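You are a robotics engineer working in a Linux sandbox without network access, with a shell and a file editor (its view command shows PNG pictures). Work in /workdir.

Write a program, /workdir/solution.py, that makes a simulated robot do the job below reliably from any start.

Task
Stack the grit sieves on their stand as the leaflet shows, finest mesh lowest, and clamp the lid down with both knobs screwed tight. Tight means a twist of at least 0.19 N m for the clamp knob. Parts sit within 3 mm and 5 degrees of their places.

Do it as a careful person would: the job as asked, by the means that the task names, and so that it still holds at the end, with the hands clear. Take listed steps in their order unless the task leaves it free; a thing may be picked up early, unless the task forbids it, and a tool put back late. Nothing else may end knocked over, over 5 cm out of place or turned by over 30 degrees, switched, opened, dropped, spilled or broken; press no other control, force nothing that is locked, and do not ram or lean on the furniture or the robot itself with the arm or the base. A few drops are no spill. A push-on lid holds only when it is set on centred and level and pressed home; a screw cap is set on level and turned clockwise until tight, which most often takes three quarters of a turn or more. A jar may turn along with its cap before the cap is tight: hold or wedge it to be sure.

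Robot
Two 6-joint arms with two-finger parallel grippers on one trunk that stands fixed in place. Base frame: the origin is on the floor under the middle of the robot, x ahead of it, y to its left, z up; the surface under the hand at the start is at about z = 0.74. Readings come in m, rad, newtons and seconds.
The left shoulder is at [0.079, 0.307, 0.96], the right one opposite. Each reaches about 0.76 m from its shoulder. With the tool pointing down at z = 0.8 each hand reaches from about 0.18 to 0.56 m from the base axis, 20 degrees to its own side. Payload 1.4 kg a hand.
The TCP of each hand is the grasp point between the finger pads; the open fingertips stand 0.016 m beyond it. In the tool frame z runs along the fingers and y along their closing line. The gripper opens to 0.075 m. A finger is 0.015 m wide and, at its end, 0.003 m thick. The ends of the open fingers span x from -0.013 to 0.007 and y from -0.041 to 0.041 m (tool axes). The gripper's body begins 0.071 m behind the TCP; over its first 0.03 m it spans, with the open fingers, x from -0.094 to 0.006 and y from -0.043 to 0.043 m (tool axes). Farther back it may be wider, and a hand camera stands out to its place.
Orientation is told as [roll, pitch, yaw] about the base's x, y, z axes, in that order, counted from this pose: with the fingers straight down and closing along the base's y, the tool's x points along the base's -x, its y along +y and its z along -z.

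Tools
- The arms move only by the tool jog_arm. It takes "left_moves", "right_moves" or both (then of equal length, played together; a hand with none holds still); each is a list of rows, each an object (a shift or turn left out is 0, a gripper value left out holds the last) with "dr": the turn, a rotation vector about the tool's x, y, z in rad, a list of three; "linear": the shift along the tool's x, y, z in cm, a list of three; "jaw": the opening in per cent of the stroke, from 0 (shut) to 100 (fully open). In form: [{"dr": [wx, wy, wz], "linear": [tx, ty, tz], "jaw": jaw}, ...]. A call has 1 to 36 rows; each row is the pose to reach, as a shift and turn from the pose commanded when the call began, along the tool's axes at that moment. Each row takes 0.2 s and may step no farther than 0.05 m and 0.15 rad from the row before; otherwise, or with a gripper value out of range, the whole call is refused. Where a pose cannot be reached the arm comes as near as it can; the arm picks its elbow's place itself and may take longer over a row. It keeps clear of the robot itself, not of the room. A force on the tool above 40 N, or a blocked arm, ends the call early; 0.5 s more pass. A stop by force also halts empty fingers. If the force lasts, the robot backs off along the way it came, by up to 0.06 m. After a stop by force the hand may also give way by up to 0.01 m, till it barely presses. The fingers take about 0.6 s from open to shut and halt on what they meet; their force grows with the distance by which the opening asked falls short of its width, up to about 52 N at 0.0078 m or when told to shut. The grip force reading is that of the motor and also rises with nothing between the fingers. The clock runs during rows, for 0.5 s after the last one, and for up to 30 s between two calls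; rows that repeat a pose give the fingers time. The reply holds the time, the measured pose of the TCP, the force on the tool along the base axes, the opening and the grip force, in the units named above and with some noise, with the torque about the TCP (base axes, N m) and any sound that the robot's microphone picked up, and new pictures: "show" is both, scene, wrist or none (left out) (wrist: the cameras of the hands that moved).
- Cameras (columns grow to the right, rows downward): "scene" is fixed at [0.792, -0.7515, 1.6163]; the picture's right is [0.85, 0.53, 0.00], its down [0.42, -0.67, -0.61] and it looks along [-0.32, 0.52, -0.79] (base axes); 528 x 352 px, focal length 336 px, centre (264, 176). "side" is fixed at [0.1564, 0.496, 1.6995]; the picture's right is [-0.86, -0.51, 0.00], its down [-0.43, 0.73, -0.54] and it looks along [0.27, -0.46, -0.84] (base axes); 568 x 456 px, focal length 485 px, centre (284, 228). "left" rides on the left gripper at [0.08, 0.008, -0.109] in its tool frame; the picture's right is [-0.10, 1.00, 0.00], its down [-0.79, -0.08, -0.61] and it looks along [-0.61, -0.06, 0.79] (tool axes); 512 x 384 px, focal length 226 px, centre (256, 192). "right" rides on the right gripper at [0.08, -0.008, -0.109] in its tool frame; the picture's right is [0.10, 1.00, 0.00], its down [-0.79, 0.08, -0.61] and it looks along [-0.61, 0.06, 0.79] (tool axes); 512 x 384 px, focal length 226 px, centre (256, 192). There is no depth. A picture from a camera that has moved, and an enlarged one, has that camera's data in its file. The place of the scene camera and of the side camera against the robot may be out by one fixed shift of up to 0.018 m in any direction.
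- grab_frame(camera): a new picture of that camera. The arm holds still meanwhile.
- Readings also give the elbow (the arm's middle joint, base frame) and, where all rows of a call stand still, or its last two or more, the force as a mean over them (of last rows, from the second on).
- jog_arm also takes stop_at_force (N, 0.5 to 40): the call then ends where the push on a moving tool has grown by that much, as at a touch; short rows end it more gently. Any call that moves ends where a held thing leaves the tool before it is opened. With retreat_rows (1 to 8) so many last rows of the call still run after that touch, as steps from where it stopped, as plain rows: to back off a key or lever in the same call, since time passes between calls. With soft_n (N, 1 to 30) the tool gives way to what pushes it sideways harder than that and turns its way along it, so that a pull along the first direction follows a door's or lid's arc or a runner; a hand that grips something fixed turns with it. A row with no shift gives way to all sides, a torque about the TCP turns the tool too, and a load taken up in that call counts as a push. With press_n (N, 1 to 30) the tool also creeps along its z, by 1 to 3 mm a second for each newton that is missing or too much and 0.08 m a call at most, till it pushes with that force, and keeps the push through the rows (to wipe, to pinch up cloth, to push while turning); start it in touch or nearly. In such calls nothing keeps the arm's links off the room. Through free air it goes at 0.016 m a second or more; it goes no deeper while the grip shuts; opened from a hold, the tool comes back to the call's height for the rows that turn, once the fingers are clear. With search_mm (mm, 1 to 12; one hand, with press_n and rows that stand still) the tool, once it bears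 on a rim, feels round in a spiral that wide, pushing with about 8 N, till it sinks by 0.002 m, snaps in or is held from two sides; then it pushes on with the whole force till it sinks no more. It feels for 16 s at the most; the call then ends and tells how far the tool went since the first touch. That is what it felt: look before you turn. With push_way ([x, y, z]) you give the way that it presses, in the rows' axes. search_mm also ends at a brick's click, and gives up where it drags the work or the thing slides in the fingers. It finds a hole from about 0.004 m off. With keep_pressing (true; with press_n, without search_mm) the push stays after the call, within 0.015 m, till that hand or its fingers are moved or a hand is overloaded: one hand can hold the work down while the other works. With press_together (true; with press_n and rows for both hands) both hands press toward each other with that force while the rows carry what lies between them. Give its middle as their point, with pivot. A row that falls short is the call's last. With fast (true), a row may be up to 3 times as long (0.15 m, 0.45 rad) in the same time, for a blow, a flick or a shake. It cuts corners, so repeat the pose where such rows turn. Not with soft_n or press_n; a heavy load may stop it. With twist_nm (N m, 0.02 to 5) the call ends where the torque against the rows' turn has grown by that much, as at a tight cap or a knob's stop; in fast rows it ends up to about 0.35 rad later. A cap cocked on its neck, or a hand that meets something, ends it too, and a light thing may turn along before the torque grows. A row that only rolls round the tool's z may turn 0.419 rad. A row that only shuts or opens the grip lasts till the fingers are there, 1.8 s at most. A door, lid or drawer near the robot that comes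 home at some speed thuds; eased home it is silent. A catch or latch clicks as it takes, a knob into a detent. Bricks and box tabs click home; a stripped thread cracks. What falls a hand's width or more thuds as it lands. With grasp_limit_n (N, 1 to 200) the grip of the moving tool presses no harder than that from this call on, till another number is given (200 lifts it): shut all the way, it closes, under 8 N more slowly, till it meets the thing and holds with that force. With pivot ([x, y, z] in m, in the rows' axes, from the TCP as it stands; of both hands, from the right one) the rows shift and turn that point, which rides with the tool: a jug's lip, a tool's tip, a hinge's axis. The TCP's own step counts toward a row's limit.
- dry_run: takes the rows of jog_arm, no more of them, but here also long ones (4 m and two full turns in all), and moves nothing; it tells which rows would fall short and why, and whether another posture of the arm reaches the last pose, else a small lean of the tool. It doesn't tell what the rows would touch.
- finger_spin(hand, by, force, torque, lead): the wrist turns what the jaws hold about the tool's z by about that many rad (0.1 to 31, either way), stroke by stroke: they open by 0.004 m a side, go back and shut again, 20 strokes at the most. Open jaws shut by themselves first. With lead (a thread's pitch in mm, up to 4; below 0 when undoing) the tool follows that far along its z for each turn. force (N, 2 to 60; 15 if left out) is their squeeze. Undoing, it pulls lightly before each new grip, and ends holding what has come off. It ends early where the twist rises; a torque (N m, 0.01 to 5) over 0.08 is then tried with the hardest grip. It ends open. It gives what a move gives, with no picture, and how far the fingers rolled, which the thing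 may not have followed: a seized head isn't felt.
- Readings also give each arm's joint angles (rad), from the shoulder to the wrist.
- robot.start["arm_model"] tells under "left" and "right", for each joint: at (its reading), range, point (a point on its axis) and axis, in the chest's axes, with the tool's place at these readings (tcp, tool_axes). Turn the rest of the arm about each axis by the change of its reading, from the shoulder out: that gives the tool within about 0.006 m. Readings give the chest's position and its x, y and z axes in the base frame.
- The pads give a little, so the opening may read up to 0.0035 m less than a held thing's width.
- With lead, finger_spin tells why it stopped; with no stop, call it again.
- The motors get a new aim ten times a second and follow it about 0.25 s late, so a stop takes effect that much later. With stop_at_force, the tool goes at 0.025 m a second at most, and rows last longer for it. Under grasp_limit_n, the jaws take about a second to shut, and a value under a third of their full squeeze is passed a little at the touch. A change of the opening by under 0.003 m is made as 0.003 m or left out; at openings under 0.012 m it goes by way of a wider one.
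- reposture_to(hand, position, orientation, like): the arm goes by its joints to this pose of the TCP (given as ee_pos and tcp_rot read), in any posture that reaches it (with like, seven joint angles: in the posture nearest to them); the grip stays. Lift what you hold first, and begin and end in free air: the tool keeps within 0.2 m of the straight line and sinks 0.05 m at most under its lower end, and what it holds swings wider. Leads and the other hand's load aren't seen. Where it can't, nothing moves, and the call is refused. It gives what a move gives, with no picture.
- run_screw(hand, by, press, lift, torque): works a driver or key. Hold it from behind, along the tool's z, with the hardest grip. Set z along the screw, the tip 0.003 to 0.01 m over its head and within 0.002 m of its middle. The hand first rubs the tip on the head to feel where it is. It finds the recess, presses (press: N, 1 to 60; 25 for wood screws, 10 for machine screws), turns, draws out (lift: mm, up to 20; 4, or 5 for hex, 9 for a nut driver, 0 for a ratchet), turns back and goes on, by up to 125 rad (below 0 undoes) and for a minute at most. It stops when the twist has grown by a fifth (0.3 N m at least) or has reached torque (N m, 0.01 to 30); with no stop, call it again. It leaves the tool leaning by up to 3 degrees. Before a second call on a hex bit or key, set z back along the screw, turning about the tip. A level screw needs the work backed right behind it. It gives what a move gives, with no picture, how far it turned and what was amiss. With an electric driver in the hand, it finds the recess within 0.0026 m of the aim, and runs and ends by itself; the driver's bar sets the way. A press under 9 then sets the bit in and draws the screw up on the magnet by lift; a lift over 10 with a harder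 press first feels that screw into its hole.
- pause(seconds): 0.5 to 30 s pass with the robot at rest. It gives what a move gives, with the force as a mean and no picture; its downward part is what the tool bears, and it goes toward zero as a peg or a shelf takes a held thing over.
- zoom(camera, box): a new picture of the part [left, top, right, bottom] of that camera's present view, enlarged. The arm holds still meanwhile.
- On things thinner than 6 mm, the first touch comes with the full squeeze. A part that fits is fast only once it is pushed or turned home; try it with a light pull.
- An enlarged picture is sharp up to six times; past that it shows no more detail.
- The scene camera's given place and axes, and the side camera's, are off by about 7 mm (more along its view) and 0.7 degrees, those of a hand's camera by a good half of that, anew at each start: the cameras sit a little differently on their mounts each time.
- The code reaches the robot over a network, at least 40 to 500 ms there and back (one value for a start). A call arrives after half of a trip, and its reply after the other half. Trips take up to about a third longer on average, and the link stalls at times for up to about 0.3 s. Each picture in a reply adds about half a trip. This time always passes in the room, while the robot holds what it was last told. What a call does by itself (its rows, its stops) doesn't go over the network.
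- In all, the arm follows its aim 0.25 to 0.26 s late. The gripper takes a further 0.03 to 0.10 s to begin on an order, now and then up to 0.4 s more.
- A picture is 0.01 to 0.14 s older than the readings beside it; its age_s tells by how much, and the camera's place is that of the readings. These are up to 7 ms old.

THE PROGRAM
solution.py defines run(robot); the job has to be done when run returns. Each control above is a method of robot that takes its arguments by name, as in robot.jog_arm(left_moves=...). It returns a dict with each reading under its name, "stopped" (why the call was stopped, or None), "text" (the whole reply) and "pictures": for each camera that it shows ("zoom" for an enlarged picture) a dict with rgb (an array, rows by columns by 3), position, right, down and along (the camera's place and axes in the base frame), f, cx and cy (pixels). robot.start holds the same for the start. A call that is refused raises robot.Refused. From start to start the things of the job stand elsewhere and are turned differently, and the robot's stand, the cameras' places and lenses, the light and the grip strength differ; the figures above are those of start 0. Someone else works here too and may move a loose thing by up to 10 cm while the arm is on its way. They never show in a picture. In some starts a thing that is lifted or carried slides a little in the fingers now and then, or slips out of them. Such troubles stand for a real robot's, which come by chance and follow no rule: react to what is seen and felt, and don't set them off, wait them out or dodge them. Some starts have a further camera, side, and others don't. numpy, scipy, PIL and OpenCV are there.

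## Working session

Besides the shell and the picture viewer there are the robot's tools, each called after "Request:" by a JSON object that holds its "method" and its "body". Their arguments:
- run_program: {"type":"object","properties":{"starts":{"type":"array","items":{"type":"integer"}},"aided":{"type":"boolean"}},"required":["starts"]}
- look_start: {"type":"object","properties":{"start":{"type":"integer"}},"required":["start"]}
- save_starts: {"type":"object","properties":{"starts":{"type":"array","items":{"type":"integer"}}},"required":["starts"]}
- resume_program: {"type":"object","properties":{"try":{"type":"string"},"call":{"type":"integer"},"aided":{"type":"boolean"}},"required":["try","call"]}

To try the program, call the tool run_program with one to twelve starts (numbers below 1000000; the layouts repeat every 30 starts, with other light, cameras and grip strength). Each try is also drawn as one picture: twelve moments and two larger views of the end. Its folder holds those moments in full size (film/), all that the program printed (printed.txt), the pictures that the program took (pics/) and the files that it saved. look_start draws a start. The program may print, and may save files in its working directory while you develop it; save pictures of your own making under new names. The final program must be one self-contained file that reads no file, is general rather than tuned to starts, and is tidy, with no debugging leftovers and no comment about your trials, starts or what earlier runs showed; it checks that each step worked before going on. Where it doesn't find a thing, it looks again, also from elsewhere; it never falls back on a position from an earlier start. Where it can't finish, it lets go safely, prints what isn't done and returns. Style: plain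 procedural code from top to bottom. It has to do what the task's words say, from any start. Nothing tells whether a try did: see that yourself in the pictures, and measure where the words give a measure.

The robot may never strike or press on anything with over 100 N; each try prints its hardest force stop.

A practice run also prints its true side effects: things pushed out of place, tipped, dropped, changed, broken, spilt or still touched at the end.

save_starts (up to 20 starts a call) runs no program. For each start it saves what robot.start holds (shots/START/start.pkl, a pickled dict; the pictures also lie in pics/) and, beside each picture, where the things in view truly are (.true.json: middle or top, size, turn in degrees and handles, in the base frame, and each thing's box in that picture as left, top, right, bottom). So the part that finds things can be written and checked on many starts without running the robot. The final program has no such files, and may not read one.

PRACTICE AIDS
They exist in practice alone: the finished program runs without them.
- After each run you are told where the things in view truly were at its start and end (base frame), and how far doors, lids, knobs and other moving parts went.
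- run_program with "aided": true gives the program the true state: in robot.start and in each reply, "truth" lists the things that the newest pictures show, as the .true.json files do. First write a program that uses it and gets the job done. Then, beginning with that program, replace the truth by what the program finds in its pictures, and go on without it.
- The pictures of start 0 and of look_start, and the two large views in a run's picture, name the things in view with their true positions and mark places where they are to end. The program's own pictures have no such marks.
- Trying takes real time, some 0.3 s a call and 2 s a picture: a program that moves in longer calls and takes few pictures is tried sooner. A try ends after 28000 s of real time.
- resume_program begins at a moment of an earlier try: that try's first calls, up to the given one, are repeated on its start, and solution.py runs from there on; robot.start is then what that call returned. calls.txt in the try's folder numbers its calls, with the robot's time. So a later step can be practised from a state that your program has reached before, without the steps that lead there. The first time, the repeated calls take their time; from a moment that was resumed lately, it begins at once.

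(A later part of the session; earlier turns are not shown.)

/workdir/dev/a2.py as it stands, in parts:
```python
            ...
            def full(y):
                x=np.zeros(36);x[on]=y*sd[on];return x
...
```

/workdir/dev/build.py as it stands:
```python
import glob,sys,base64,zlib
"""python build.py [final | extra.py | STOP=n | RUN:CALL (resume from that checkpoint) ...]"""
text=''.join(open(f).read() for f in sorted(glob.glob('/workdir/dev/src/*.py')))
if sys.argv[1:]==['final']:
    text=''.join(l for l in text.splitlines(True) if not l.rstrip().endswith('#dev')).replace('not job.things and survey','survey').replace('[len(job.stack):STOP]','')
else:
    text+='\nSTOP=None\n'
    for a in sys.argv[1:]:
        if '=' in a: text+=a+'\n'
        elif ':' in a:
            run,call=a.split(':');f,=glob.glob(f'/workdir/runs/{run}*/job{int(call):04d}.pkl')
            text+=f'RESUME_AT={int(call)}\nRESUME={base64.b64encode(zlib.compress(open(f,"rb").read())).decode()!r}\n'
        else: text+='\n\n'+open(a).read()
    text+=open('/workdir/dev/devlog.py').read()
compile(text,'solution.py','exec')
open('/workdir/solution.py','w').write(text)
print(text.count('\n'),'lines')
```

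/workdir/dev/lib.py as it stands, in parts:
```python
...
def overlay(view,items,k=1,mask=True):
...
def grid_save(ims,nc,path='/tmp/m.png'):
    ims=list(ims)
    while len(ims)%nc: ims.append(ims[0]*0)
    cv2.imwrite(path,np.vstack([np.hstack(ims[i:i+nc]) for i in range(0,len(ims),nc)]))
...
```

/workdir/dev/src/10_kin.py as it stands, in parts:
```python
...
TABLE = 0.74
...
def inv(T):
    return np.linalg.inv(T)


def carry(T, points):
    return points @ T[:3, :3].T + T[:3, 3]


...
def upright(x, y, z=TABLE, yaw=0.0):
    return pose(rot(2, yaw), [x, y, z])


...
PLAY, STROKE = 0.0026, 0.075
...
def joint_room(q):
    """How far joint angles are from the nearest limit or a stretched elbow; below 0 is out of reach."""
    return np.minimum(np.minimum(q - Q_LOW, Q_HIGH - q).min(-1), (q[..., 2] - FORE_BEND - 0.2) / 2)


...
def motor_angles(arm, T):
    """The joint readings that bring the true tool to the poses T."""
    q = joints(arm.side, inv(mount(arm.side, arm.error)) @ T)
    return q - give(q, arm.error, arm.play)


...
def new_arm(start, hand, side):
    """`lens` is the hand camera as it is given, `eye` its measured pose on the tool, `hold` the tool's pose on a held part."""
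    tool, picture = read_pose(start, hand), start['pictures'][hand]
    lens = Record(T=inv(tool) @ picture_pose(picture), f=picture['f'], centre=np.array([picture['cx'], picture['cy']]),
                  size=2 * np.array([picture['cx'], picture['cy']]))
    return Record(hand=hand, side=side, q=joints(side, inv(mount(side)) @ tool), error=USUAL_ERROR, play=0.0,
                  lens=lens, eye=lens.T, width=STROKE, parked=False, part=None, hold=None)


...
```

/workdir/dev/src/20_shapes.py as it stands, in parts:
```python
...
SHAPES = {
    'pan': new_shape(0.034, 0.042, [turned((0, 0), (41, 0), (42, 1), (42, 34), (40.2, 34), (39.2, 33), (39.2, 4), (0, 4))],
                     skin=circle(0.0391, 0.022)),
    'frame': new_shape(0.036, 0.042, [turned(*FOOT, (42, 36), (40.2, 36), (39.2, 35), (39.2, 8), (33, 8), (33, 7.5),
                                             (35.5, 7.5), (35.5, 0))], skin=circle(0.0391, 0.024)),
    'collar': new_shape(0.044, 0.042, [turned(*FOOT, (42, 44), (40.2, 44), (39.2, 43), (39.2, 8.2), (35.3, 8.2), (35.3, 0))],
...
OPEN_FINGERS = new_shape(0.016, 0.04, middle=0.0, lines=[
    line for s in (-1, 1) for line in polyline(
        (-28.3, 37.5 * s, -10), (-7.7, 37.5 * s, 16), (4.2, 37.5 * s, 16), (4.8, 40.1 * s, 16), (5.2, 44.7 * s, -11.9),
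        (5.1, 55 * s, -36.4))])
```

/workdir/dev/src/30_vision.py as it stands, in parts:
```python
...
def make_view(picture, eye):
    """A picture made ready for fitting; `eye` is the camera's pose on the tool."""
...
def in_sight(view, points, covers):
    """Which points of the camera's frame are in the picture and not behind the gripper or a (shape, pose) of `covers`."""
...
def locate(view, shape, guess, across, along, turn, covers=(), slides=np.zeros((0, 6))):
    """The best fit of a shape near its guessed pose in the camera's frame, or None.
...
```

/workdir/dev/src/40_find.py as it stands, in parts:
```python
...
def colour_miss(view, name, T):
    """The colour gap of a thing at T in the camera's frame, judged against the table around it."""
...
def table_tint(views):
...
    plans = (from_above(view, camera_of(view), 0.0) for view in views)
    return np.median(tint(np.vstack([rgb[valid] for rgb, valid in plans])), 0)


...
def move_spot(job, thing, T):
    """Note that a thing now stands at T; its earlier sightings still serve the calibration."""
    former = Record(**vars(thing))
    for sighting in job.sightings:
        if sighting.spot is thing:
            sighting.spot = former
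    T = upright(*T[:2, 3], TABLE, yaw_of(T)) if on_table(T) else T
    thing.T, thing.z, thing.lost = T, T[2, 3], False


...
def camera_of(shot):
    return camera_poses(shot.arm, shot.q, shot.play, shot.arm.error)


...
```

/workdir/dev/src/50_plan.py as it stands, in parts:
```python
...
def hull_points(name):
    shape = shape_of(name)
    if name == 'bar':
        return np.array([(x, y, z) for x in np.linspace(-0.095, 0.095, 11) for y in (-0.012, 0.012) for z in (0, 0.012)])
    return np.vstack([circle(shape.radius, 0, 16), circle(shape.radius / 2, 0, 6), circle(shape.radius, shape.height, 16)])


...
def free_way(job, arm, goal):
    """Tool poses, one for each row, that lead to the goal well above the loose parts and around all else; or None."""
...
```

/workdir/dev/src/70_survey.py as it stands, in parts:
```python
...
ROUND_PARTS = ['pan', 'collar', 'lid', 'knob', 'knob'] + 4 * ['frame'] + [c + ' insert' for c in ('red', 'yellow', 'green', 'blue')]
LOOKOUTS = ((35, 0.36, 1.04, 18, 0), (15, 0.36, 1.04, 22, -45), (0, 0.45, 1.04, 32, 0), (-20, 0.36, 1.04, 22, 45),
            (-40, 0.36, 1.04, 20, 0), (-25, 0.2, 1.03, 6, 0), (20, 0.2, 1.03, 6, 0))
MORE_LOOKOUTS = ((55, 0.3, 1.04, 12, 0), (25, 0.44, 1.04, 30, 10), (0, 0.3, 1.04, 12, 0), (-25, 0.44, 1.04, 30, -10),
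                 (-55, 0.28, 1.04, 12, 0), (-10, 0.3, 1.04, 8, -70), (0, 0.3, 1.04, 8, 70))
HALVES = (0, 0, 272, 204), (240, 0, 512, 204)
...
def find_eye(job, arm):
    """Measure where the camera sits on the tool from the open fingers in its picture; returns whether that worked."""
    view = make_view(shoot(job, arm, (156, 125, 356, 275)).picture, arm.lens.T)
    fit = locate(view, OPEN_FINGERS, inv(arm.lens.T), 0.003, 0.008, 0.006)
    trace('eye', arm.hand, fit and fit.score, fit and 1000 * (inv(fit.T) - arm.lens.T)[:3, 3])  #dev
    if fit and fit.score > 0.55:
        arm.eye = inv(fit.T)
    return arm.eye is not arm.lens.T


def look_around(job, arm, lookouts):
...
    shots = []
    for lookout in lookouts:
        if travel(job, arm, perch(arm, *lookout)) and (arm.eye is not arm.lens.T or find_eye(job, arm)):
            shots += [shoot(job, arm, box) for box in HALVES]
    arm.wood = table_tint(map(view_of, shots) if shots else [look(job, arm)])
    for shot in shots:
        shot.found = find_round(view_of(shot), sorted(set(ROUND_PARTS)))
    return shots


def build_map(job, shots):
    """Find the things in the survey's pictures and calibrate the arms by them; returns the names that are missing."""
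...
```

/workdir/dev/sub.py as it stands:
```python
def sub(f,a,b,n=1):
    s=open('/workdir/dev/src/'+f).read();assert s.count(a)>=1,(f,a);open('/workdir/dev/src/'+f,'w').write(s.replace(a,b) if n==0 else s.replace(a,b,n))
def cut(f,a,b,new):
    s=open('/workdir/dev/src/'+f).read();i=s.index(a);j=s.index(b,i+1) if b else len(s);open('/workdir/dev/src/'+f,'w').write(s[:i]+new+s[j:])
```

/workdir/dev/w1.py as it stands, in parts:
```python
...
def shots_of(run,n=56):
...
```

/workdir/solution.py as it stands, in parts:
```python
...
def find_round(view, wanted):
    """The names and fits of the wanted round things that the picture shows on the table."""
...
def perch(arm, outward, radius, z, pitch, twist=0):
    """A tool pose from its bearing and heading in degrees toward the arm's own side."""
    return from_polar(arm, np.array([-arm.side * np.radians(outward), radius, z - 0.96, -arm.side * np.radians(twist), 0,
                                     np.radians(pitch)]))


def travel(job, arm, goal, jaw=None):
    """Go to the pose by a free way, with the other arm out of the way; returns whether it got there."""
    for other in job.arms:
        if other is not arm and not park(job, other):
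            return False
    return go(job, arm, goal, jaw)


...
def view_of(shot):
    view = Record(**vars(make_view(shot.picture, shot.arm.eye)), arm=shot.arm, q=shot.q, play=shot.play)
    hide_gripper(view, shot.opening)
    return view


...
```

```bash
cat /tmp/w3_?.txt | sort | sed 's/_start/:/; s/sightings/n/; s/(\[array.*//; s/[][(),'"'"']//g' | cut -c1-110
```

```text
028:20 28  eye 0.65 0.72 n 38 57 min 0.6 lid 1.1 gree stray fram blue pan 43 
028:21 28  eye 0.79 0.8 n 59 34 min 1.2 fram 1.3 coll stray fram 41 
028:22 28  eye 0.67 0.8 n 49 73 min 1.6 lid 1.8 leaf stray  35 
028:23 28  eye 0.64 0.86 n 51 67 min 1.4 yell 2.0 coll stray fram 35 
028:24 28  eye 0.85 0.8 n 62 38 min 1.4 coll 2.0 pan stray coll lid fram fram 33 
028:25 56 frame eye 0.78 0.63 n 55 30 min 0.5 fram 1.1 pan stray fram 34 
028:26 28  eye 0.75 0.8 n 36 56 min 0.7 yell 1.2 blue stray  39 
028:27 28  eye 0.8 0.76 n 52 42 min 1.4 coll 1.6 fram stray fram fram fram 36 
028:28 28  eye 0.69 0.83 n 52 56 min 1.9 gree 1.9 leaf stray red  fram 40 
028:29 28  eye 0.84 0.83 n 49 45 min 1.5 fram 1.6 fram stray pan pan 39 
033:140 56  eye 0.75 0.84 n 44 57 min 1.3 gree 1.3 lid stray blue 47 
033:141 28  eye 0.83 0.82 n 62 34 min 1.4 fram 1.6 coll stray fram fram 42 
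033:142 28  eye 0.65 0.81 n 46 72 min 1.2 lid 2.3 stan stray fram yell fram gree fram 44 
033:143 28  eye 0.7 0.82 n 54 58 min 1.4 yell 1.9 lid stray red  fram fram fram 47 
033:144 28  eye 0.79 0.85 n 57 38 min 1.1 coll 1.7 fram stray fram fram 37 
033:145 56 frame eye 0.71 0.84 n 51 30 min 0.4 fram 0.5 pan stray  40 
033:146 28  eye 0.83 0.85 n 38 58 min 1.0 yell 1.2 blue stray yell yell fram 38 
033:147 28  eye 0.81 0.82 n 44 46 min 1.4 fram 1.7 red  stray knob lid 35 
033:148 28  eye 0.68 0.84 n 47 56 min 1.7 leaf 2.1 gree stray red  fram 34 
033:149 28  eye 0.87 0.87 n 49 51 min 1.5 fram 1.9 coll stray  34 
033:150 28  eye 0.6 0.79 n 57 61 min 1.4 lid 1.9 fram stray yell yell lid fram coll 32 
033:152 28  eye 0.73 0.82 n 42 60 min 1.2 lid 1.3 leaf stray knob knob 35 
034:158 48  eye 0.83 0.83 n 47 45 min 1.3 fram 1.6 fram stray fram 34 
034:159 28  eye 0.84 0.83 n 62 50 min 2.0 fram 2.3 fram stray blue fram 37 
034:161 52 collar eye 0.83 0.76 n 53 46 min 0.5 coll 2.1 fram stray fram 38 
034:165 28  eye 0.83 0.85 n 57 53 min 2.5 fram 2.7 yell stray yell 34 
034:166 28  eye 0.81 0.62 n 59 40 min 1.4 coll 1.9 lid stray lid lid knob pan pan 37 
034:167 28  eye 0.79 0.68 n 52 45 min 1.0 coll 1.4 fram stray fram fram coll 38 
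034:168 28  eye 0.71 0.71 n 54 53 min 2.0 fram 2.3 leaf stray  34 
034:169 28  eye 0.81 0.83 n 33 50 min 1.2 yell 1.4 knob stray lid 37 
034:174 28  eye 0.81 0.82 n 61 38 min 1.2 coll 2.1 pan stray lid fram fram 47 
034:175 56 frame eye 0.81 0.85 n 52 30 min 0.5 fram 0.9 fram stray fram yell lid fram 45 
034:178 28  eye 0.76 0.78 n 48 51 min 1.8 leaf 1.9 gree stray red  fram 38 
034:182 28  eye 0.76 0.85 n 47 66 min 1.2 lid 1.5 leaf stray lid 41 
036:210 28  eye 0.66 0.79 n 52 59 min 1.5 lid 2.1 knob stray yell fram 33 
036:211 28  eye 0.75 0.74 n 33 61 min 1.1 yell 1.3 lid stray red  lid yell 36 
036:212 28  eye 0.71 0.79 n 46 63 min 1.0 lid 1.7 stan stray gree fram fram lid 33 
036:213 28  eye 0.84 0.81 n 55 57 min 1.6 fram 2.0 coll stray fram 34 
036:214 28  eye 0.76 0.8 n 35 59 min 1.2 gree 1.6 lid stray  33 
036:215 28  eye 0.84 0.84 n 49 42 min 1.3 fram 1.4 fram stray lid fram fram 35 
036:216 28  eye 0.77 0.82 n 46 51 min 1.2 coll 1.7 fram stray fram fram fram fram coll coll 36 
036:217 28  eye 0.84 0.76 n 55 47 min 1.5 coll 2.0 fram stray knob knob fram 36 
036:218 28  eye 0.84 0.74 n 45 45 min 1.4 fram 1.6 coll stray lid pan fram 38 
036:219 28  eye 0.82 0.77 n 60 54 min 1.8 fram 2.2 leaf stray blue fram 43 
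036:220 28  eye 0.81 0.75 n 51 42 min 1.2 coll 1.3 fram stray fram 46 
036:221 52 collar eye 0.79 0.83 n 47 48 min 0.5 coll 2.0 fram stray red  knob knob 45 
038:222 28  eye 0.84 0.83 n 62 35 min 1.3 coll 1.4 fram stray coll lid pan fram fram 44 
038:223 28  eye 0.81 0.84 n 56 56 min 1.7 leaf 2.0 blue stray blue fram fram lid 46 
038:224 28  eye 0.77 0.84 n 40 49 min 0.8 knob 1.2 gree stray knob knob 42 
038:225 28  eye 0.84 0.84 n 57 49 min 2.6 fram 3.0 pan stray pan coll fram coll coll 40 
038:226 28  eye 0.87 0.75 n 66 39 min 1.7 lid 2.0 coll stray lid pan 39 
038:229 28  eye 0.84 0.83 n 32 44 min 1.2 knob 1.2 yell stray lid 42 
038:230 28  eye 0.71 0.81 n 43 58 min 1.1 lid 1.1 yell stray blue blue coll 40 
038:231 28  eye 0.81 0.82 n 60 36 min 1.0 coll 1.3 fram stray lid fram 39 
038:232 28  eye 0.69 0.83 n 47 73 min 1.5 lid 2.0 stan stray lid 41 
038:233 28  eye 0.7 0.77 n 50 61 min 1.4 yell 2.0 coll stray fram fram knob fram fram 40 
039:227 28  eye 0.82 0.85 n 52 49 min 1.4 fram 1.4 fram stray fram fram 42 
039:228 28  eye 0.77 0.83 n 54 54 min 2.0 fram 2.1 fram stray red  knob knob 37 
039:242 28  eye 0.78 0.87 n 43 65 min 1.3 lid 1.6 leaf stray  43 
039:248 28  eye 0.82 0.81 n 45 42 min 0.8 fram 1.4 fram stray knob pan fram 47 
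039:249 28  eye 0.83 0.84 n 65 53 min 1.4 fram 2.3 stan stray blue fram fram 46 
039:251 52 collar eye 0.82 0.84 n 50 45 min 0.5 coll 1.9 leaf stray knob fram 42 
039:254 28  eye 0.76 0.67 n 46 56 min 1.2 gree 1.9 lid stray  44 
039:255 28  eye 0.82 0.81 n 57 46 min 2.1 fram 2.1 fram stray fram fram pan fram fram 41 
039:256 28  eye 0.83 0.86 n 55 41 min 1.6 fram 1.7 coll stray blue pan 39 
039:257 28  eye 0.81 0.71 n 51 46 min 0.9 coll 1.2 fram stray lid fram fram coll 39 
039:265 56 pan frame eye 0.74 0.8 n 50 27 min 0.5 fram 1.3 red  stray coll fram 43 
039:268 28  eye 0.74 0.84 n 48 55 min 1.7 leaf 2.2 gree stray fram 38 
040:300 28  eye 0.64 0.86 n 59 64 min 1.8 lid 2.5 leaf stray yell 43 
040:301 28  eye 0.74 0.74 n 34 65 min 1.2 lid 1.6 yell stray fram 43 
040:302 28  eye 0.71 0.84 n 46 61 min 1.2 lid 1.4 leaf stray fram knob knob 39 
040:303 28  eye 0.79 0.8 n 52 56 min 1.8 fram 1.9 coll stray lid fram 42 
040:304 28  eye 0.78 0.83 n 37 61 min 1.2 gree 1.6 lid stray lid 40 
040:305 28  eye 0.82 0.83 n 53 46 min 1.4 fram 1.9 fram stray knob fram fram 41 
040:306 28  eye 0.84 0.82 n 48 50 min 1.5 coll 1.8 fram stray fram fram 38 
040:307 28  eye 0.84 0.82 n 54 46 min 1.5 coll 1.9 yell stray  42 
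040:308 28  eye 0.81 0.84 n 45 42 min 1.2 fram 1.3 coll stray knob knob pan fram 36 
040:309 28  eye 0.81 0.85 n 57 55 min 1.7 fram 2.0 stan stray blue lid knob fram 39 
040:310 28  eye 0.86 0.85 n 50 41 min 1.3 fram 1.7 fram stray lid fram 39 
040:311 28  eye 0.85 0.77 n 54 44 min 0.5 coll 1.7 fram stray yell fram 39 
041:312 28  eye 0.79 0.84 n 57 37 min 1.1 coll 1.7 fram stray lid coll 35 
041:313 28  eye 0.82 0.84 n 59 54 min 2.0 leaf 2.1 fram stray fram fram fram 37 
041:314 28  eye 0.83 0.83 n 42 50 min 1.3 gree 1.7 lid stray  38 
041:315 28  eye 0.79 0.76 n 55 50 min 1.7 fram 2.3 fram stray yell pan fram fram 31 
041:316 28  eye 0.84 0.84 n 61 40 min 1.7 coll 2.0 lid stray lid pan pan 35 
041:317 28  eye 0.83 0.83 n 52 47 min 1.1 coll 1.5 fram stray fram fram coll 35 
041:318 28  eye 0.72 0.82 n 58 54 min 1.8 fram 2.0 fram stray  39 
041:319 28  eye 0.82 0.82 n 33 51 min 1.2 yell 1.6 knob stray  45 
041:320 28  eye 0.78 0.83 n 47 57 min 1.2 leaf 1.2 lid stray coll 43 
041:321 28  eye 0.74 0.78 n 62 27 min 1.0 coll 1.3 fram stray fram knob knob knob fram pan pan knob 41 
041:322 28  eye 0.65 0.85 n 39 70 min 1.2 lid 1.4 knob stray knob knob fram 45 
041:323 28  eye 0.69 0.73 n 49 63 min 1.6 yell 2.0 coll stray fram 45 
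042:324 28  eye 0.84 0.7 n 61 38 min 1.4 coll 2.1 pan stray fram 38 
042:325 56 frame eye 0.8 0.83 n 54 32 min 0.5 fram 1.1 pan stray lid fram 37 
042:326 28  eye 0.73 0.8 n 37 56 min 0.6 yell 1.2 lid stray yell fram 36 
042:327 28  eye 0.84 0.82 n 54 49 min 1.8 red  2.1 coll stray lid fram fram 36 
042:328 28  eye 0.73 0.84 n 45 56 min 1.7 leaf 2.1 gree stray red  fram red  fram 35 
042:329 28  eye 0.79 0.8 n 49 45 min 1.4 coll 1.4 fram stray fram pan 37 
042:333461 52  eye 0.82 0.67 n 55 48 min 1.2 coll 1.8 fram stray red  37 
042:51737 28  eye 0.84 0.83 n 53 45 min 1.4 fram 1.6 fram stray fram fram 39 
042:604397 28  eye 0.85 0.82 n 54 46 min 1.4 fram 1.6 fram stray lid fram 35 
042:7082 28  eye 0.73 0.84 n 45 69 min 1.2 lid 1.3 leaf stray lid 37 
042:871229 28  eye 0.8 0.81 n 48 47 min 1.2 fram 1.6 coll stray yell fram 39 
042:90248 48  eye 0.82 0.82 n 44 46 min 0.8 fram 1.4 fram stray knob fram 36 
```

```bash
cd /workdir/dev && cat > w4.py <<'EOF'
from w1 import *
ims=[]
for run,i in [('033_start150',0),('034_start166',1),('028_start25',1),('028_start23',0),('040_start300',0),('041_start322',0),('042_start333461',1),('039_start254',1)]:
    job,sh=shots_of(run,28);a=job.arms[i]
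    im=overlay(make_view(a.eyepic,a.lens.T),[(OPEN_FINGERS,inv(a.eye),(0,255,0))],1,False)
    cv2.putText(im,f'{run} {a.eyescore}',(5,20),0,.6,(0,255,255),1);ims.append(cv2.resize(im,None,fx=.64,fy=.64,interpolation=cv2.INTER_AREA))
grid_save(ims,4)
EOF
python w4.py
```

```text
(no output)
```

View /tmp/m.png

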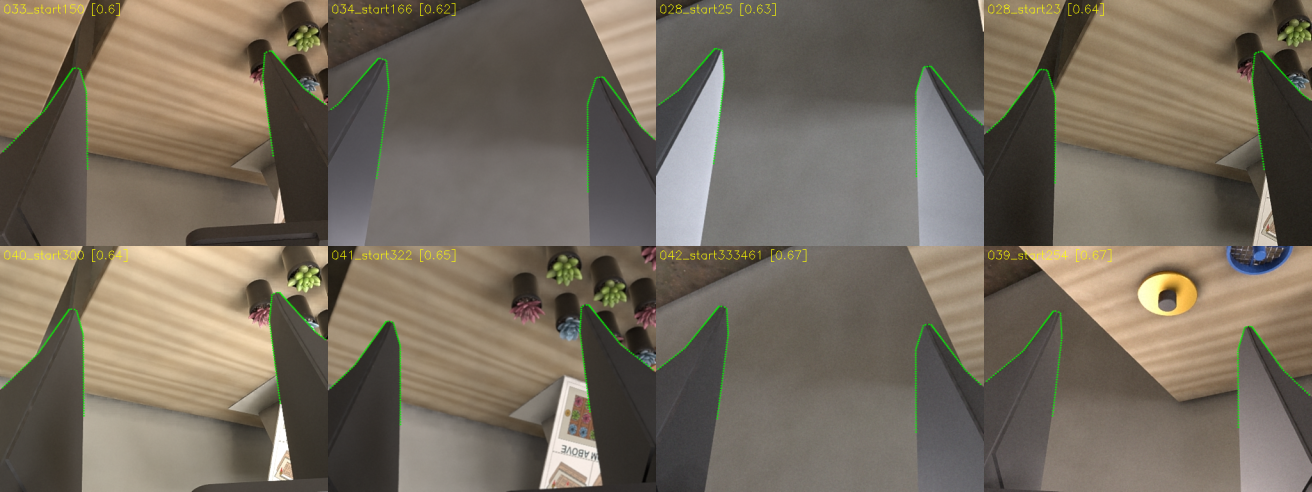

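```bash
cd /workdir/dev && cat > /tmp/e.py <<'EOF'
from sub import *
sub('70_survey.py', """        if travel(job, arm, perch(arm, *lookout)) and (arm.eye is not arm.lens.T or find_eye(job, arm)):
""", """        if travel(job, arm, perch(arm, *lookout)):
            if arm.eye is arm.lens.T:
                find_eye(job, arm)
""")
sub('70_survey.py', """    return arm.eye is not arm.lens.T
""", "")
sub('70_survey.py', "from the open fingers in its picture; returns whether that worked.", "from the open fingers in its picture, if they stand out well enough.")
sub('10_kin.py', "lens=lens, eye=lens.T, width=STROKE,", "lens=lens, eye=lens.T, wood=None, width=STROKE,")
sub('10_kin.py', '''    """`lens` is the hand camera as it is given, `eye` its measured pose on the tool, `hold` the tool's pose on a held part."""
''', '''    """An arm's state; `hold` is the tool's pose on a held part.

    `lens` is the hand camera as it is given, `eye` its measured pose on the tool, `wood` the table's colour in it.
    """
''')
EOF
PYTHONPATH=. python /tmp/e.py; python build.py final && python lint.py; diff final_v4.py ../solution.py
cat > w5.py <<'EOF'
from w2 import *
for run in sys.argv[1:]:
    job,sh=shots_of(run,56)
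    for part in (sh[:28],sh[28:]):
        for a in job.arms: a.wood=table_tint([view_of(s) for s in part if s.arm is a])
        for s in part: s.found=find_round(view_of(s),sorted(set(ROUND_PARTS)))
        missing=build_map(job,[s for s in sh if hasattr(s,'found')])
    print(run,missing,'min',sorted((round(float(sum(s.score for s in job.sightings if s.spot is t)),1),t.name[:4]) for t in job.things)[:3],flush=True)
EOF
export OMP_NUM_THREADS=1; python w5.py 028_start25 033_start145 034_start175 034_start161 & python w5.py 039_start265 042_start325 036_start221 039_start251; wait
```

```text
1739 lines
unused top set()
jog undefined {'refusal'}
run undefined {'error'}
longest [(132, 1150), (133, 487), (134, 485), (134, 1246), (134, 1273), (135, 1453), (135, 1624), (136, 1226)]
[]
178c178,181
<     """`lens` is the hand camera as it is given, `eye` its measured pose on the tool, `hold` the tool's pose on a held part."""
---
>     """An arm's state; `hold` is the tool's pose on a held part.
> 
>     `lens` is the hand camera as it is given, `eye` its measured pose on the tool, `wood` the table's colour in it.
>     """
183c186
<                   lens=lens, eye=lens.T, width=STROKE, parked=False, part=None, hold=None)
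---
>                   lens=lens, eye=lens.T, wood=None, width=STROKE, parked=False, part=None, hold=None)
504,505c507,508
< def is_wood(colour):
<     return (abs(colour[..., 0] - 0.15) < 0.12) & (abs(colour[..., 1] + 0.22) < 0.13)
---
> def is_wood(view, colour):
>     return (abs(colour - view.arm.wood)[..., :2] < 0.1).all(-1)
513c516
<     around = around[is_wood(around)]
---
>     around = around[is_wood(view, around)]
528a532,537
> def table_tint(views):
>     """The table's colour in a camera, each of which has its own cast: the table fills most of these views."""
>     plans = (from_above(view, camera_of(view), 0.0) for view in views)
>     return np.median(tint(np.vstack([rgb[valid] for rgb, valid in plans])), 0)
> 
> 
570c579
<         wood = valid & is_wood(colour)
---
>         wood = valid & is_wood(view, colour)
1153c1162
<     """Measure where the camera sits on the tool from the open fingers in its picture; returns whether that worked."""
---
>     """Measure where the camera sits on the tool from the open fingers in its picture, if they stand out well enough."""
1158c1167,1180
<     return arm.eye is not arm.lens.T
---
> 
> 
> def look_around(job, arm, lookouts):
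>     """The pictures from the lookouts that the arm can reach, each with the round parts found in it."""
>     shots = []
>     for lookout in lookouts:
>         if travel(job, arm, perch(arm, *lookout)):
>             if arm.eye is arm.lens.T:
>                 find_eye(job, arm)
>             shots += [shoot(job, arm, box) for box in HALVES]
>     arm.wood = table_tint(map(view_of, shots) if shots else [look(job, arm)])
>     for shot in shots:
>         shot.found = find_round(view_of(shot), sorted(set(ROUND_PARTS)))
>     return shots
1195,1199c1217
<             for lookout in lookouts:
<                 if travel(job, arm, perch(arm, *lookout)) and (arm.eye is not arm.lens.T or find_eye(job, arm)):
<                     for box in HALVES:
<                         shots.append(shoot(job, arm, box))
<                         shots[-1].found = find_round(view_of(shots[-1]), sorted(set(ROUND_PARTS)))
---
>             shots += look_around(job, arm, lookouts)
028_start25 [] min [(1.5, 'fram'), (1.7, 'pan'), (2.2, 'fram')]
039_start265 [] min [(0.5, 'pan'), (1.5, 'fram'), (2.3, 'fram')]
033_start145 [] min [(0.9, 'pan'), (1.2, 'fram'), (1.8, 'coll')]
042_start325 [] min [(1.4, 'fram'), (1.7, 'pan'), (2.5, 'coll')]
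036_start221 [] min [(1.6, 'coll'), (3.0, 'fram'), (3.1, 'leaf')]
034_start175 [] min [(1.4, 'fram'), (1.6, 'pan'), (2.2, 'fram')]
039_start251 [] min [(1.6, 'coll'), (2.8, 'fram'), (2.8, 'leaf')]
034_start161 [] min [(1.6, 'coll'), (3.2, 'fram'), (3.2, 'leaf')]
```

```bash
cd /workdir/dev && cat > w6.py <<'EOF'
from w1 import *
job,sh=shots_of('039_start265',56)
for a in job.arms: a.wood=table_tint([view_of(s) for s in sh if s.arm is a])
ims=[]
for s in sh:
    v=view_of(s);G=inv(camera_of(v))@upright(.2,.356)
    if in_sight(v,carry(G,hull_points('pan')),[]).mean()>.3:
        f=find_round(v,sorted(set(ROUND_PARTS)))
        fit=locate(v,SHAPES['pan'],G,.008,.008,.03)
        print(s.file[-13:],s.arm.hand,np.round(camera_of(v)[:3,3],2),[(n,round(g.score,2)) for n,g in f if n=='pan'],fit and (round(fit.score,2),round(fit.share,2),colour_miss(v,'pan',fit.T)))
        ims.append(cv2.resize(overlay(v,[(SHAPES['pan'],G,(0,255,0))],1,False),None,fx=.6,fy=.6,interpolation=cv2.INTER_AREA))
grid_save(ims,4)
EOF
python w6.py
```

```text
036_zoom.json left [0.16 0.35 1.12] [] (np.float64(0.72), np.float64(0.48), np.float64(1.0970795842849517))
038_zoom.json left [0.16 0.35 1.12] [] (np.float64(0.66), np.float64(0.38), np.float64(0.8200858663131864))
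059_zoom.json right [ 0.26 -0.14  1.11] [] (np.float64(0.21), np.float64(1.0), np.float64(0.9295537603637286))
063_zoom.json right [ 0.17 -0.26  1.13] [] (np.float64(0.09), np.float64(0.4), inf)
099_zoom.json left [0.32 0.22 1.13] [('pan', np.float64(0.61))] (np.float64(0.61), np.float64(0.83), np.float64(1.122349590973353))
119_zoom.json right [ 0.17 -0.15  1.13] [] (np.float64(0.19), np.float64(0.45), np.float64(1.4719635149720514))
```

View /tmp/m.png

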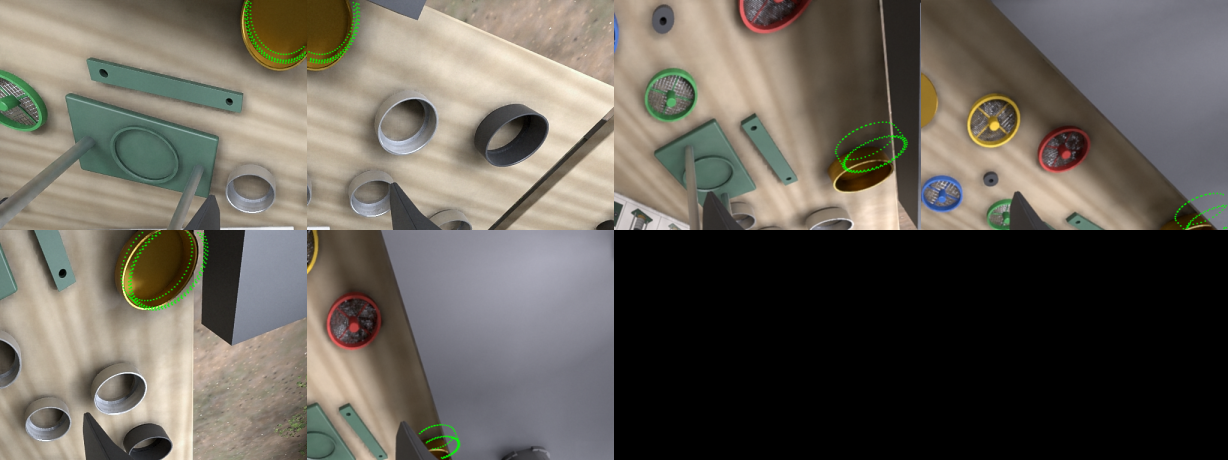

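```bash
cd /workdir/dev && cat > w7.py <<'EOF'
from w1 import *
job,sh=shots_of('039_start265',2)
for a in job.arms: a.eye=a.lens.T
xs,ys=np.arange(.19,.74,.03),np.arange(-.8,.76,.03)
P=np.array([(x,y) for x in xs for y in ys]);H=hull_points('pan')
V={}
for a in job.arms:
    V[a.hand]=[view_of(Record(**{**vars(s),'arm':a})) for s in sh]
def cover(lk):
    n=np.zeros(len(P))
    for a in job.arms:
        T=perch(a,*lk)
        if joint_room(motor_angles(a,T))<=0.02: print('unreach',lk,a.hand,joint_room(motor_angles(a,T)));continue
        for v in V[a.hand]:
            pts=carry(inv(T@a.eye),(np.c_[P,np.full(len(P),TABLE)][:,None]+H).reshape(-1,3))
            ok=np.concatenate([in_sight(v,c,[]) for c in np.array_split(pts,4)]).reshape(len(P),-1).mean(1)>.75
            n+=ok&(np.linalg.norm(pts.reshape(len(P),-1,3).mean(1),axis=1)<.68)
    return n
def show(n):
    for x,row in list(zip(xs,n.reshape(len(xs),-1)))[::-1]: print('%.2f'%x,''.join('.' if k==0 else str(int(min(k,9))) for k in row[::-1]))
base=sum(cover(l) for l in LOOKOUTS+MORE_LOOKOUTS);show(base)
extra=((-3,.2,1.03,6,0),(45,.2,1.03,6,0),(-50,.21,1.03,6,80))
n=base+sum(cover(l) for l in extra);print();show(n)
for a in job.arms:
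    a.q=motor_angles(a,perch(a,*MORE_LOOKOUTS[-1]))
    for l in [extra[2],extra[0],extra[1],(45,.22,1.04,15)]:
        w=free_way(job,a,perch(a,*l));print(a.hand,l,round(float(joint_room(motor_angles(a,perch(a,*l)))),3),None if w is None else len(w))
        if w is not None: a.q=motor_angles(a,perch(a,*l))
EOF
python w7.py
```

```text
unreach (-10, 0.3, 1.04, 8, -70) left 0.006596706782893813
unreach (-10, 0.3, 1.04, 8, -70) right 0.006596706782893813
unreach (0, 0.3, 1.04, 8, 70) left 0.006878560339639739
unreach (0, 0.3, 1.04, 8, 70) right 0.006878560339639739
0.73 24334543455656667877999878778999678666566554345533221
0.70 22436666555666678889999989989998989766765555665533222
0.67 22346667767776679998899999999998897866777767767542222
0.64 22346677887778769989899999999988998677877788776443222
0.61 23344666777787758879999999999998989766877777664433322
0.58 33335556777766676768999999999999767776667777655333321
0.55 23334554776666666688999999999999866867666677556433321
0.52 33334654566778666579999999999999875767776654555533232
0.49 33455544666778776678999999999999766777877664455543333
0.46 33354444666778667789999999999999977768866664444553333
0.43 44444444566667777788889999999988887777766664444444453
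0.40 53345545566566676678899998999988766776765665445433444
0.37 33333445455556546778888899998989877555665554543334333
0.34 33333332334234444677899989999997775443333333233343333
0.31 33333222222133333446678877789766643333331222223333333
0.28 33332122221122333455567654466765544333121122222233333
0.25 33222222211121234444445544345444554422221112222222333
0.22 22222221111121222244444344443444433221221111222222222
0.19 12222221111111123334443444443344433311111111122222211
unreach (-50, 0.21, 1.03, 6, 80) left 0.016275307747810164
unreach (-50, 0.21, 1.03, 6, 80) right 0.016275307747810164

0.73 24334543455656667877999878778999678666566554345533221
0.70 22436666555666678889999989989998989766765555665533222
0.67 22346667767776679998899999999998898966777767767542222
0.64 22346677887778879999899999999988999787877788776443222
0.61 23344666777788869989999999999998999877877777664433322
0.58 33346667777777787879999999999999878887777777766443321
0.55 23445665876777777799999999999999977978776678667544321
0.52 34445765676889888699999999999999997988887665666644332
0.49 34566655777889998899999999999999989999988775566654333
0.46 33465555777999889999999999999999999989988775555664333
0.43 44555566788889999999999999999999999999988886665554453
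0.40 53356667788788898899999999999999988998987887667543444
0.37 33355677677778768999999999999999999777887776775534333
0.34 33345554556456666898999999999999897665555555555543333
0.31 33334444444355555657799999999987755555553444445433333
0.28 33333344443344555566679876688976655455343344443333333
0.25 33233333333343445555556766567555665444443333333322333
0.22 33333332221232222355555466664555544221332222333333333
0.19 23333332222221123334444556654344433311121222233333322
left (-50, 0.21, 1.03, 6, 80) 0.016 23
left (-3, 0.2, 1.03, 6, 0) 0.095 21
left (45, 0.2, 1.03, 6, 0) 0.095 14
left (45, 0.22, 1.04, 15) 0.199 2
right (-50, 0.21, 1.03, 6, 80) 0.016 26
right (-3, 0.2, 1.03, 6, 0) 0.095 22
right (45, 0.2, 1.03, 6, 0) 0.095 14
right (45, 0.22, 1.04, 15) 0.199 2
```

```bash
cd /workdir/dev && sed -n '1,/^    for x,row/p' w7.py > w8.py && cat >> w8.py <<'EOF'
a=job.arms[0]
room=lambda l:float(joint_room(motor_angles(a,perch(a,*l))))
print([round(room(l),3) for l in LOOKOUTS+MORE_LOOKOUTS])
xs=xs[:6];P=np.array([(x,y) for x in xs for y in ys])
base=sum(cover(l) for l in LOOKOUTS+MORE_LOOKOUTS[:5]);show(base)
C=[l for l in product((-45,-30,-15,0,15,30,45),(.2,.24),(1.03,),(6,10),(-70,-40,0,40,70)) if room(l)>.08 and free_way(job,a,perch(a,*l)) is not None]
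print(len(C));cov={l:cover(l) for l in C}
n=base
for k in range(5):
    l=min(C,key=lambda l:(3.**-(n+cov[l])*(abs(P[:,1])<.7)).sum());n=n+cov[l];print(l,round(room(l),3));show(n)
EOF
time python w8.py
```

```text
[0.257, 0.212, 0.378, 0.212, 0.306, 0.095, 0.095, 0.169, 0.37, 0.169, 0.37, 0.174, 0.007, 0.007]
0.34 33333332334234444677899989999997775443333333233343333
0.31 33333222222133333446678877789766643333331222223333333
0.28 33332122221122333455567654466765544333121122222233333
0.25 33222222211121234444445544345444554422221112222222333
0.22 22222221111121222244444344443444433221221111222222222
0.19 12222221111111123334443444443344433311111111122222211
70
(45, 0.2, 1.03, 10, -40) 0.111
0.34 44444443445345555788999999999998886554444444344454444
0.31 44444333333244444557789987799877754444442333334444444
0.28 44443233332233444566678754477876655444232233333344444
0.25 44333333322232345555556544346555665533332223333333444
0.22 33333332222232333355554344443555544332332222333333332
0.19 23333332222222234445543444443355544422221222233333311
(45, 0.2, 1.03, 10, -40) 0.111
0.34 55555554556456666899999999999999997665555555455565555
0.31 55555444444355555668899997799988865555553444445555555
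0.28 55554344443344555677789854488987766555343344444455555
0.25 55444444433343456666667544347666776644443334444444555
0.22 44444443333343444466664344443666655443443333444444442
0.19 34444443333333345556643444443366655533331333344444411
(45, 0.24, 1.03, 6, -40) 0.091
0.34 66666665667567777999999999999999998776666766566676666
0.31 66666555555466666779999997799999976666664655556666666
0.28 66665455554455666788899854488998877666454455555566666
0.25 66555555544454567777777544347777887755554345555555666
0.22 55555554444454555577764344443677766554554344555555553
0.19 35555554433444456667643444443366766644442344455555511
(-30, 0.2, 1.03, 10, 40) 0.111
0.34 66677776778678888999999999999999999887777877677776666
0.31 66667666666577777889999999999999987777775766667666666
0.28 66665566665566777899999976699999988777565566665566666
0.25 66555566655565678888889766569988898866665456655555666
0.22 55555555555565666687875454554788777665665455555555553
0.19 35555554444554456667643444443366766644443444455555511
(45, 0.2, 1.03, 10, -40) 0.111
0.34 77788887889789999999999999999999999998888988788887777
0.31 77778777777688888999999999999999998888886877778777777
0.28 77776677776677888999999976699999999888676677776677777
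0.25 77666677766676789999999766569999999977776567766666777
0.22 66666666666676777798985454554899888776776566666666663
0.19 46666665555665567778743444443377877755553555566666611
real	0m2.555s
user	0m2.605s
sys	0m0.167s
```

```bash
cd /workdir/dev && cat > /tmp/e.py <<'EOF'
from sub import *
sub('70_survey.py', """(-55, 0.28, 1.04, 12, 0), (-10, 0.3, 1.04, 8, -70), (0, 0.3, 1.04, 8, 70))""",
"""(-55, 0.28, 1.04, 12, 0), (-10, 0.3, 1.04, 13, -70), (0, 0.3, 1.04, 13, 70), (-30, 0.2, 1.03, 10, 40),
                 (-3, 0.2, 1.03, 6, 0), (45, 0.2, 1.03, 10, -40), (45, 0.24, 1.03, 6, -40))""")
EOF
PYTHONPATH=. python /tmp/e.py; sed -n '1,/^    for x,row/p' w7.py > w9.py; cat >> w9.py <<'EOF'
a=job.arms[0]
print([round(float(joint_room(motor_angles(a,perch(a,*l)))),3) for l in MORE_LOOKOUTS])
xs=xs[:6];P=np.array([(x,y) for x in xs for y in ys])
show(sum(cover(l) for l in LOOKOUTS+MORE_LOOKOUTS))
for l in MORE_LOOKOUTS+((45,.22,1.04,15),):
    w=free_way(job,a,perch(a,*l));print(None if w is None else len(w),end=' ');a.q=motor_angles(a,perch(a,*l))
EOF
python w9.py; python build.py final && python lint.py && cp ../solution.py final_v5.py
```

```text
[0.169, 0.37, 0.169, 0.37, 0.174, 0.033, 0.034, 0.111, 0.095, 0.111, 0.091]
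0.34 55567787889789988999999999999999999898888988787765555
0.31 55556677777688877999999999999999997788886877777555555
0.28 55555677776677877999999999999999998678676677775555555
0.25 56555566666676678999999999999999998767776566655555555
0.22 55555555555565555698987688986899887554665455555555543
0.19 25555554444554345567655678875466765533444444455555511
24 9 8 8 9 16 23 12 8 13 2 6 1740 lines
unused top set()
jog undefined {'refusal'}
run undefined {'error'}
longest [(132, 1150), (133, 487), (134, 485), (134, 1247), (134, 1274), (135, 1454), (135, 1625), (136, 1227)]
[]
```

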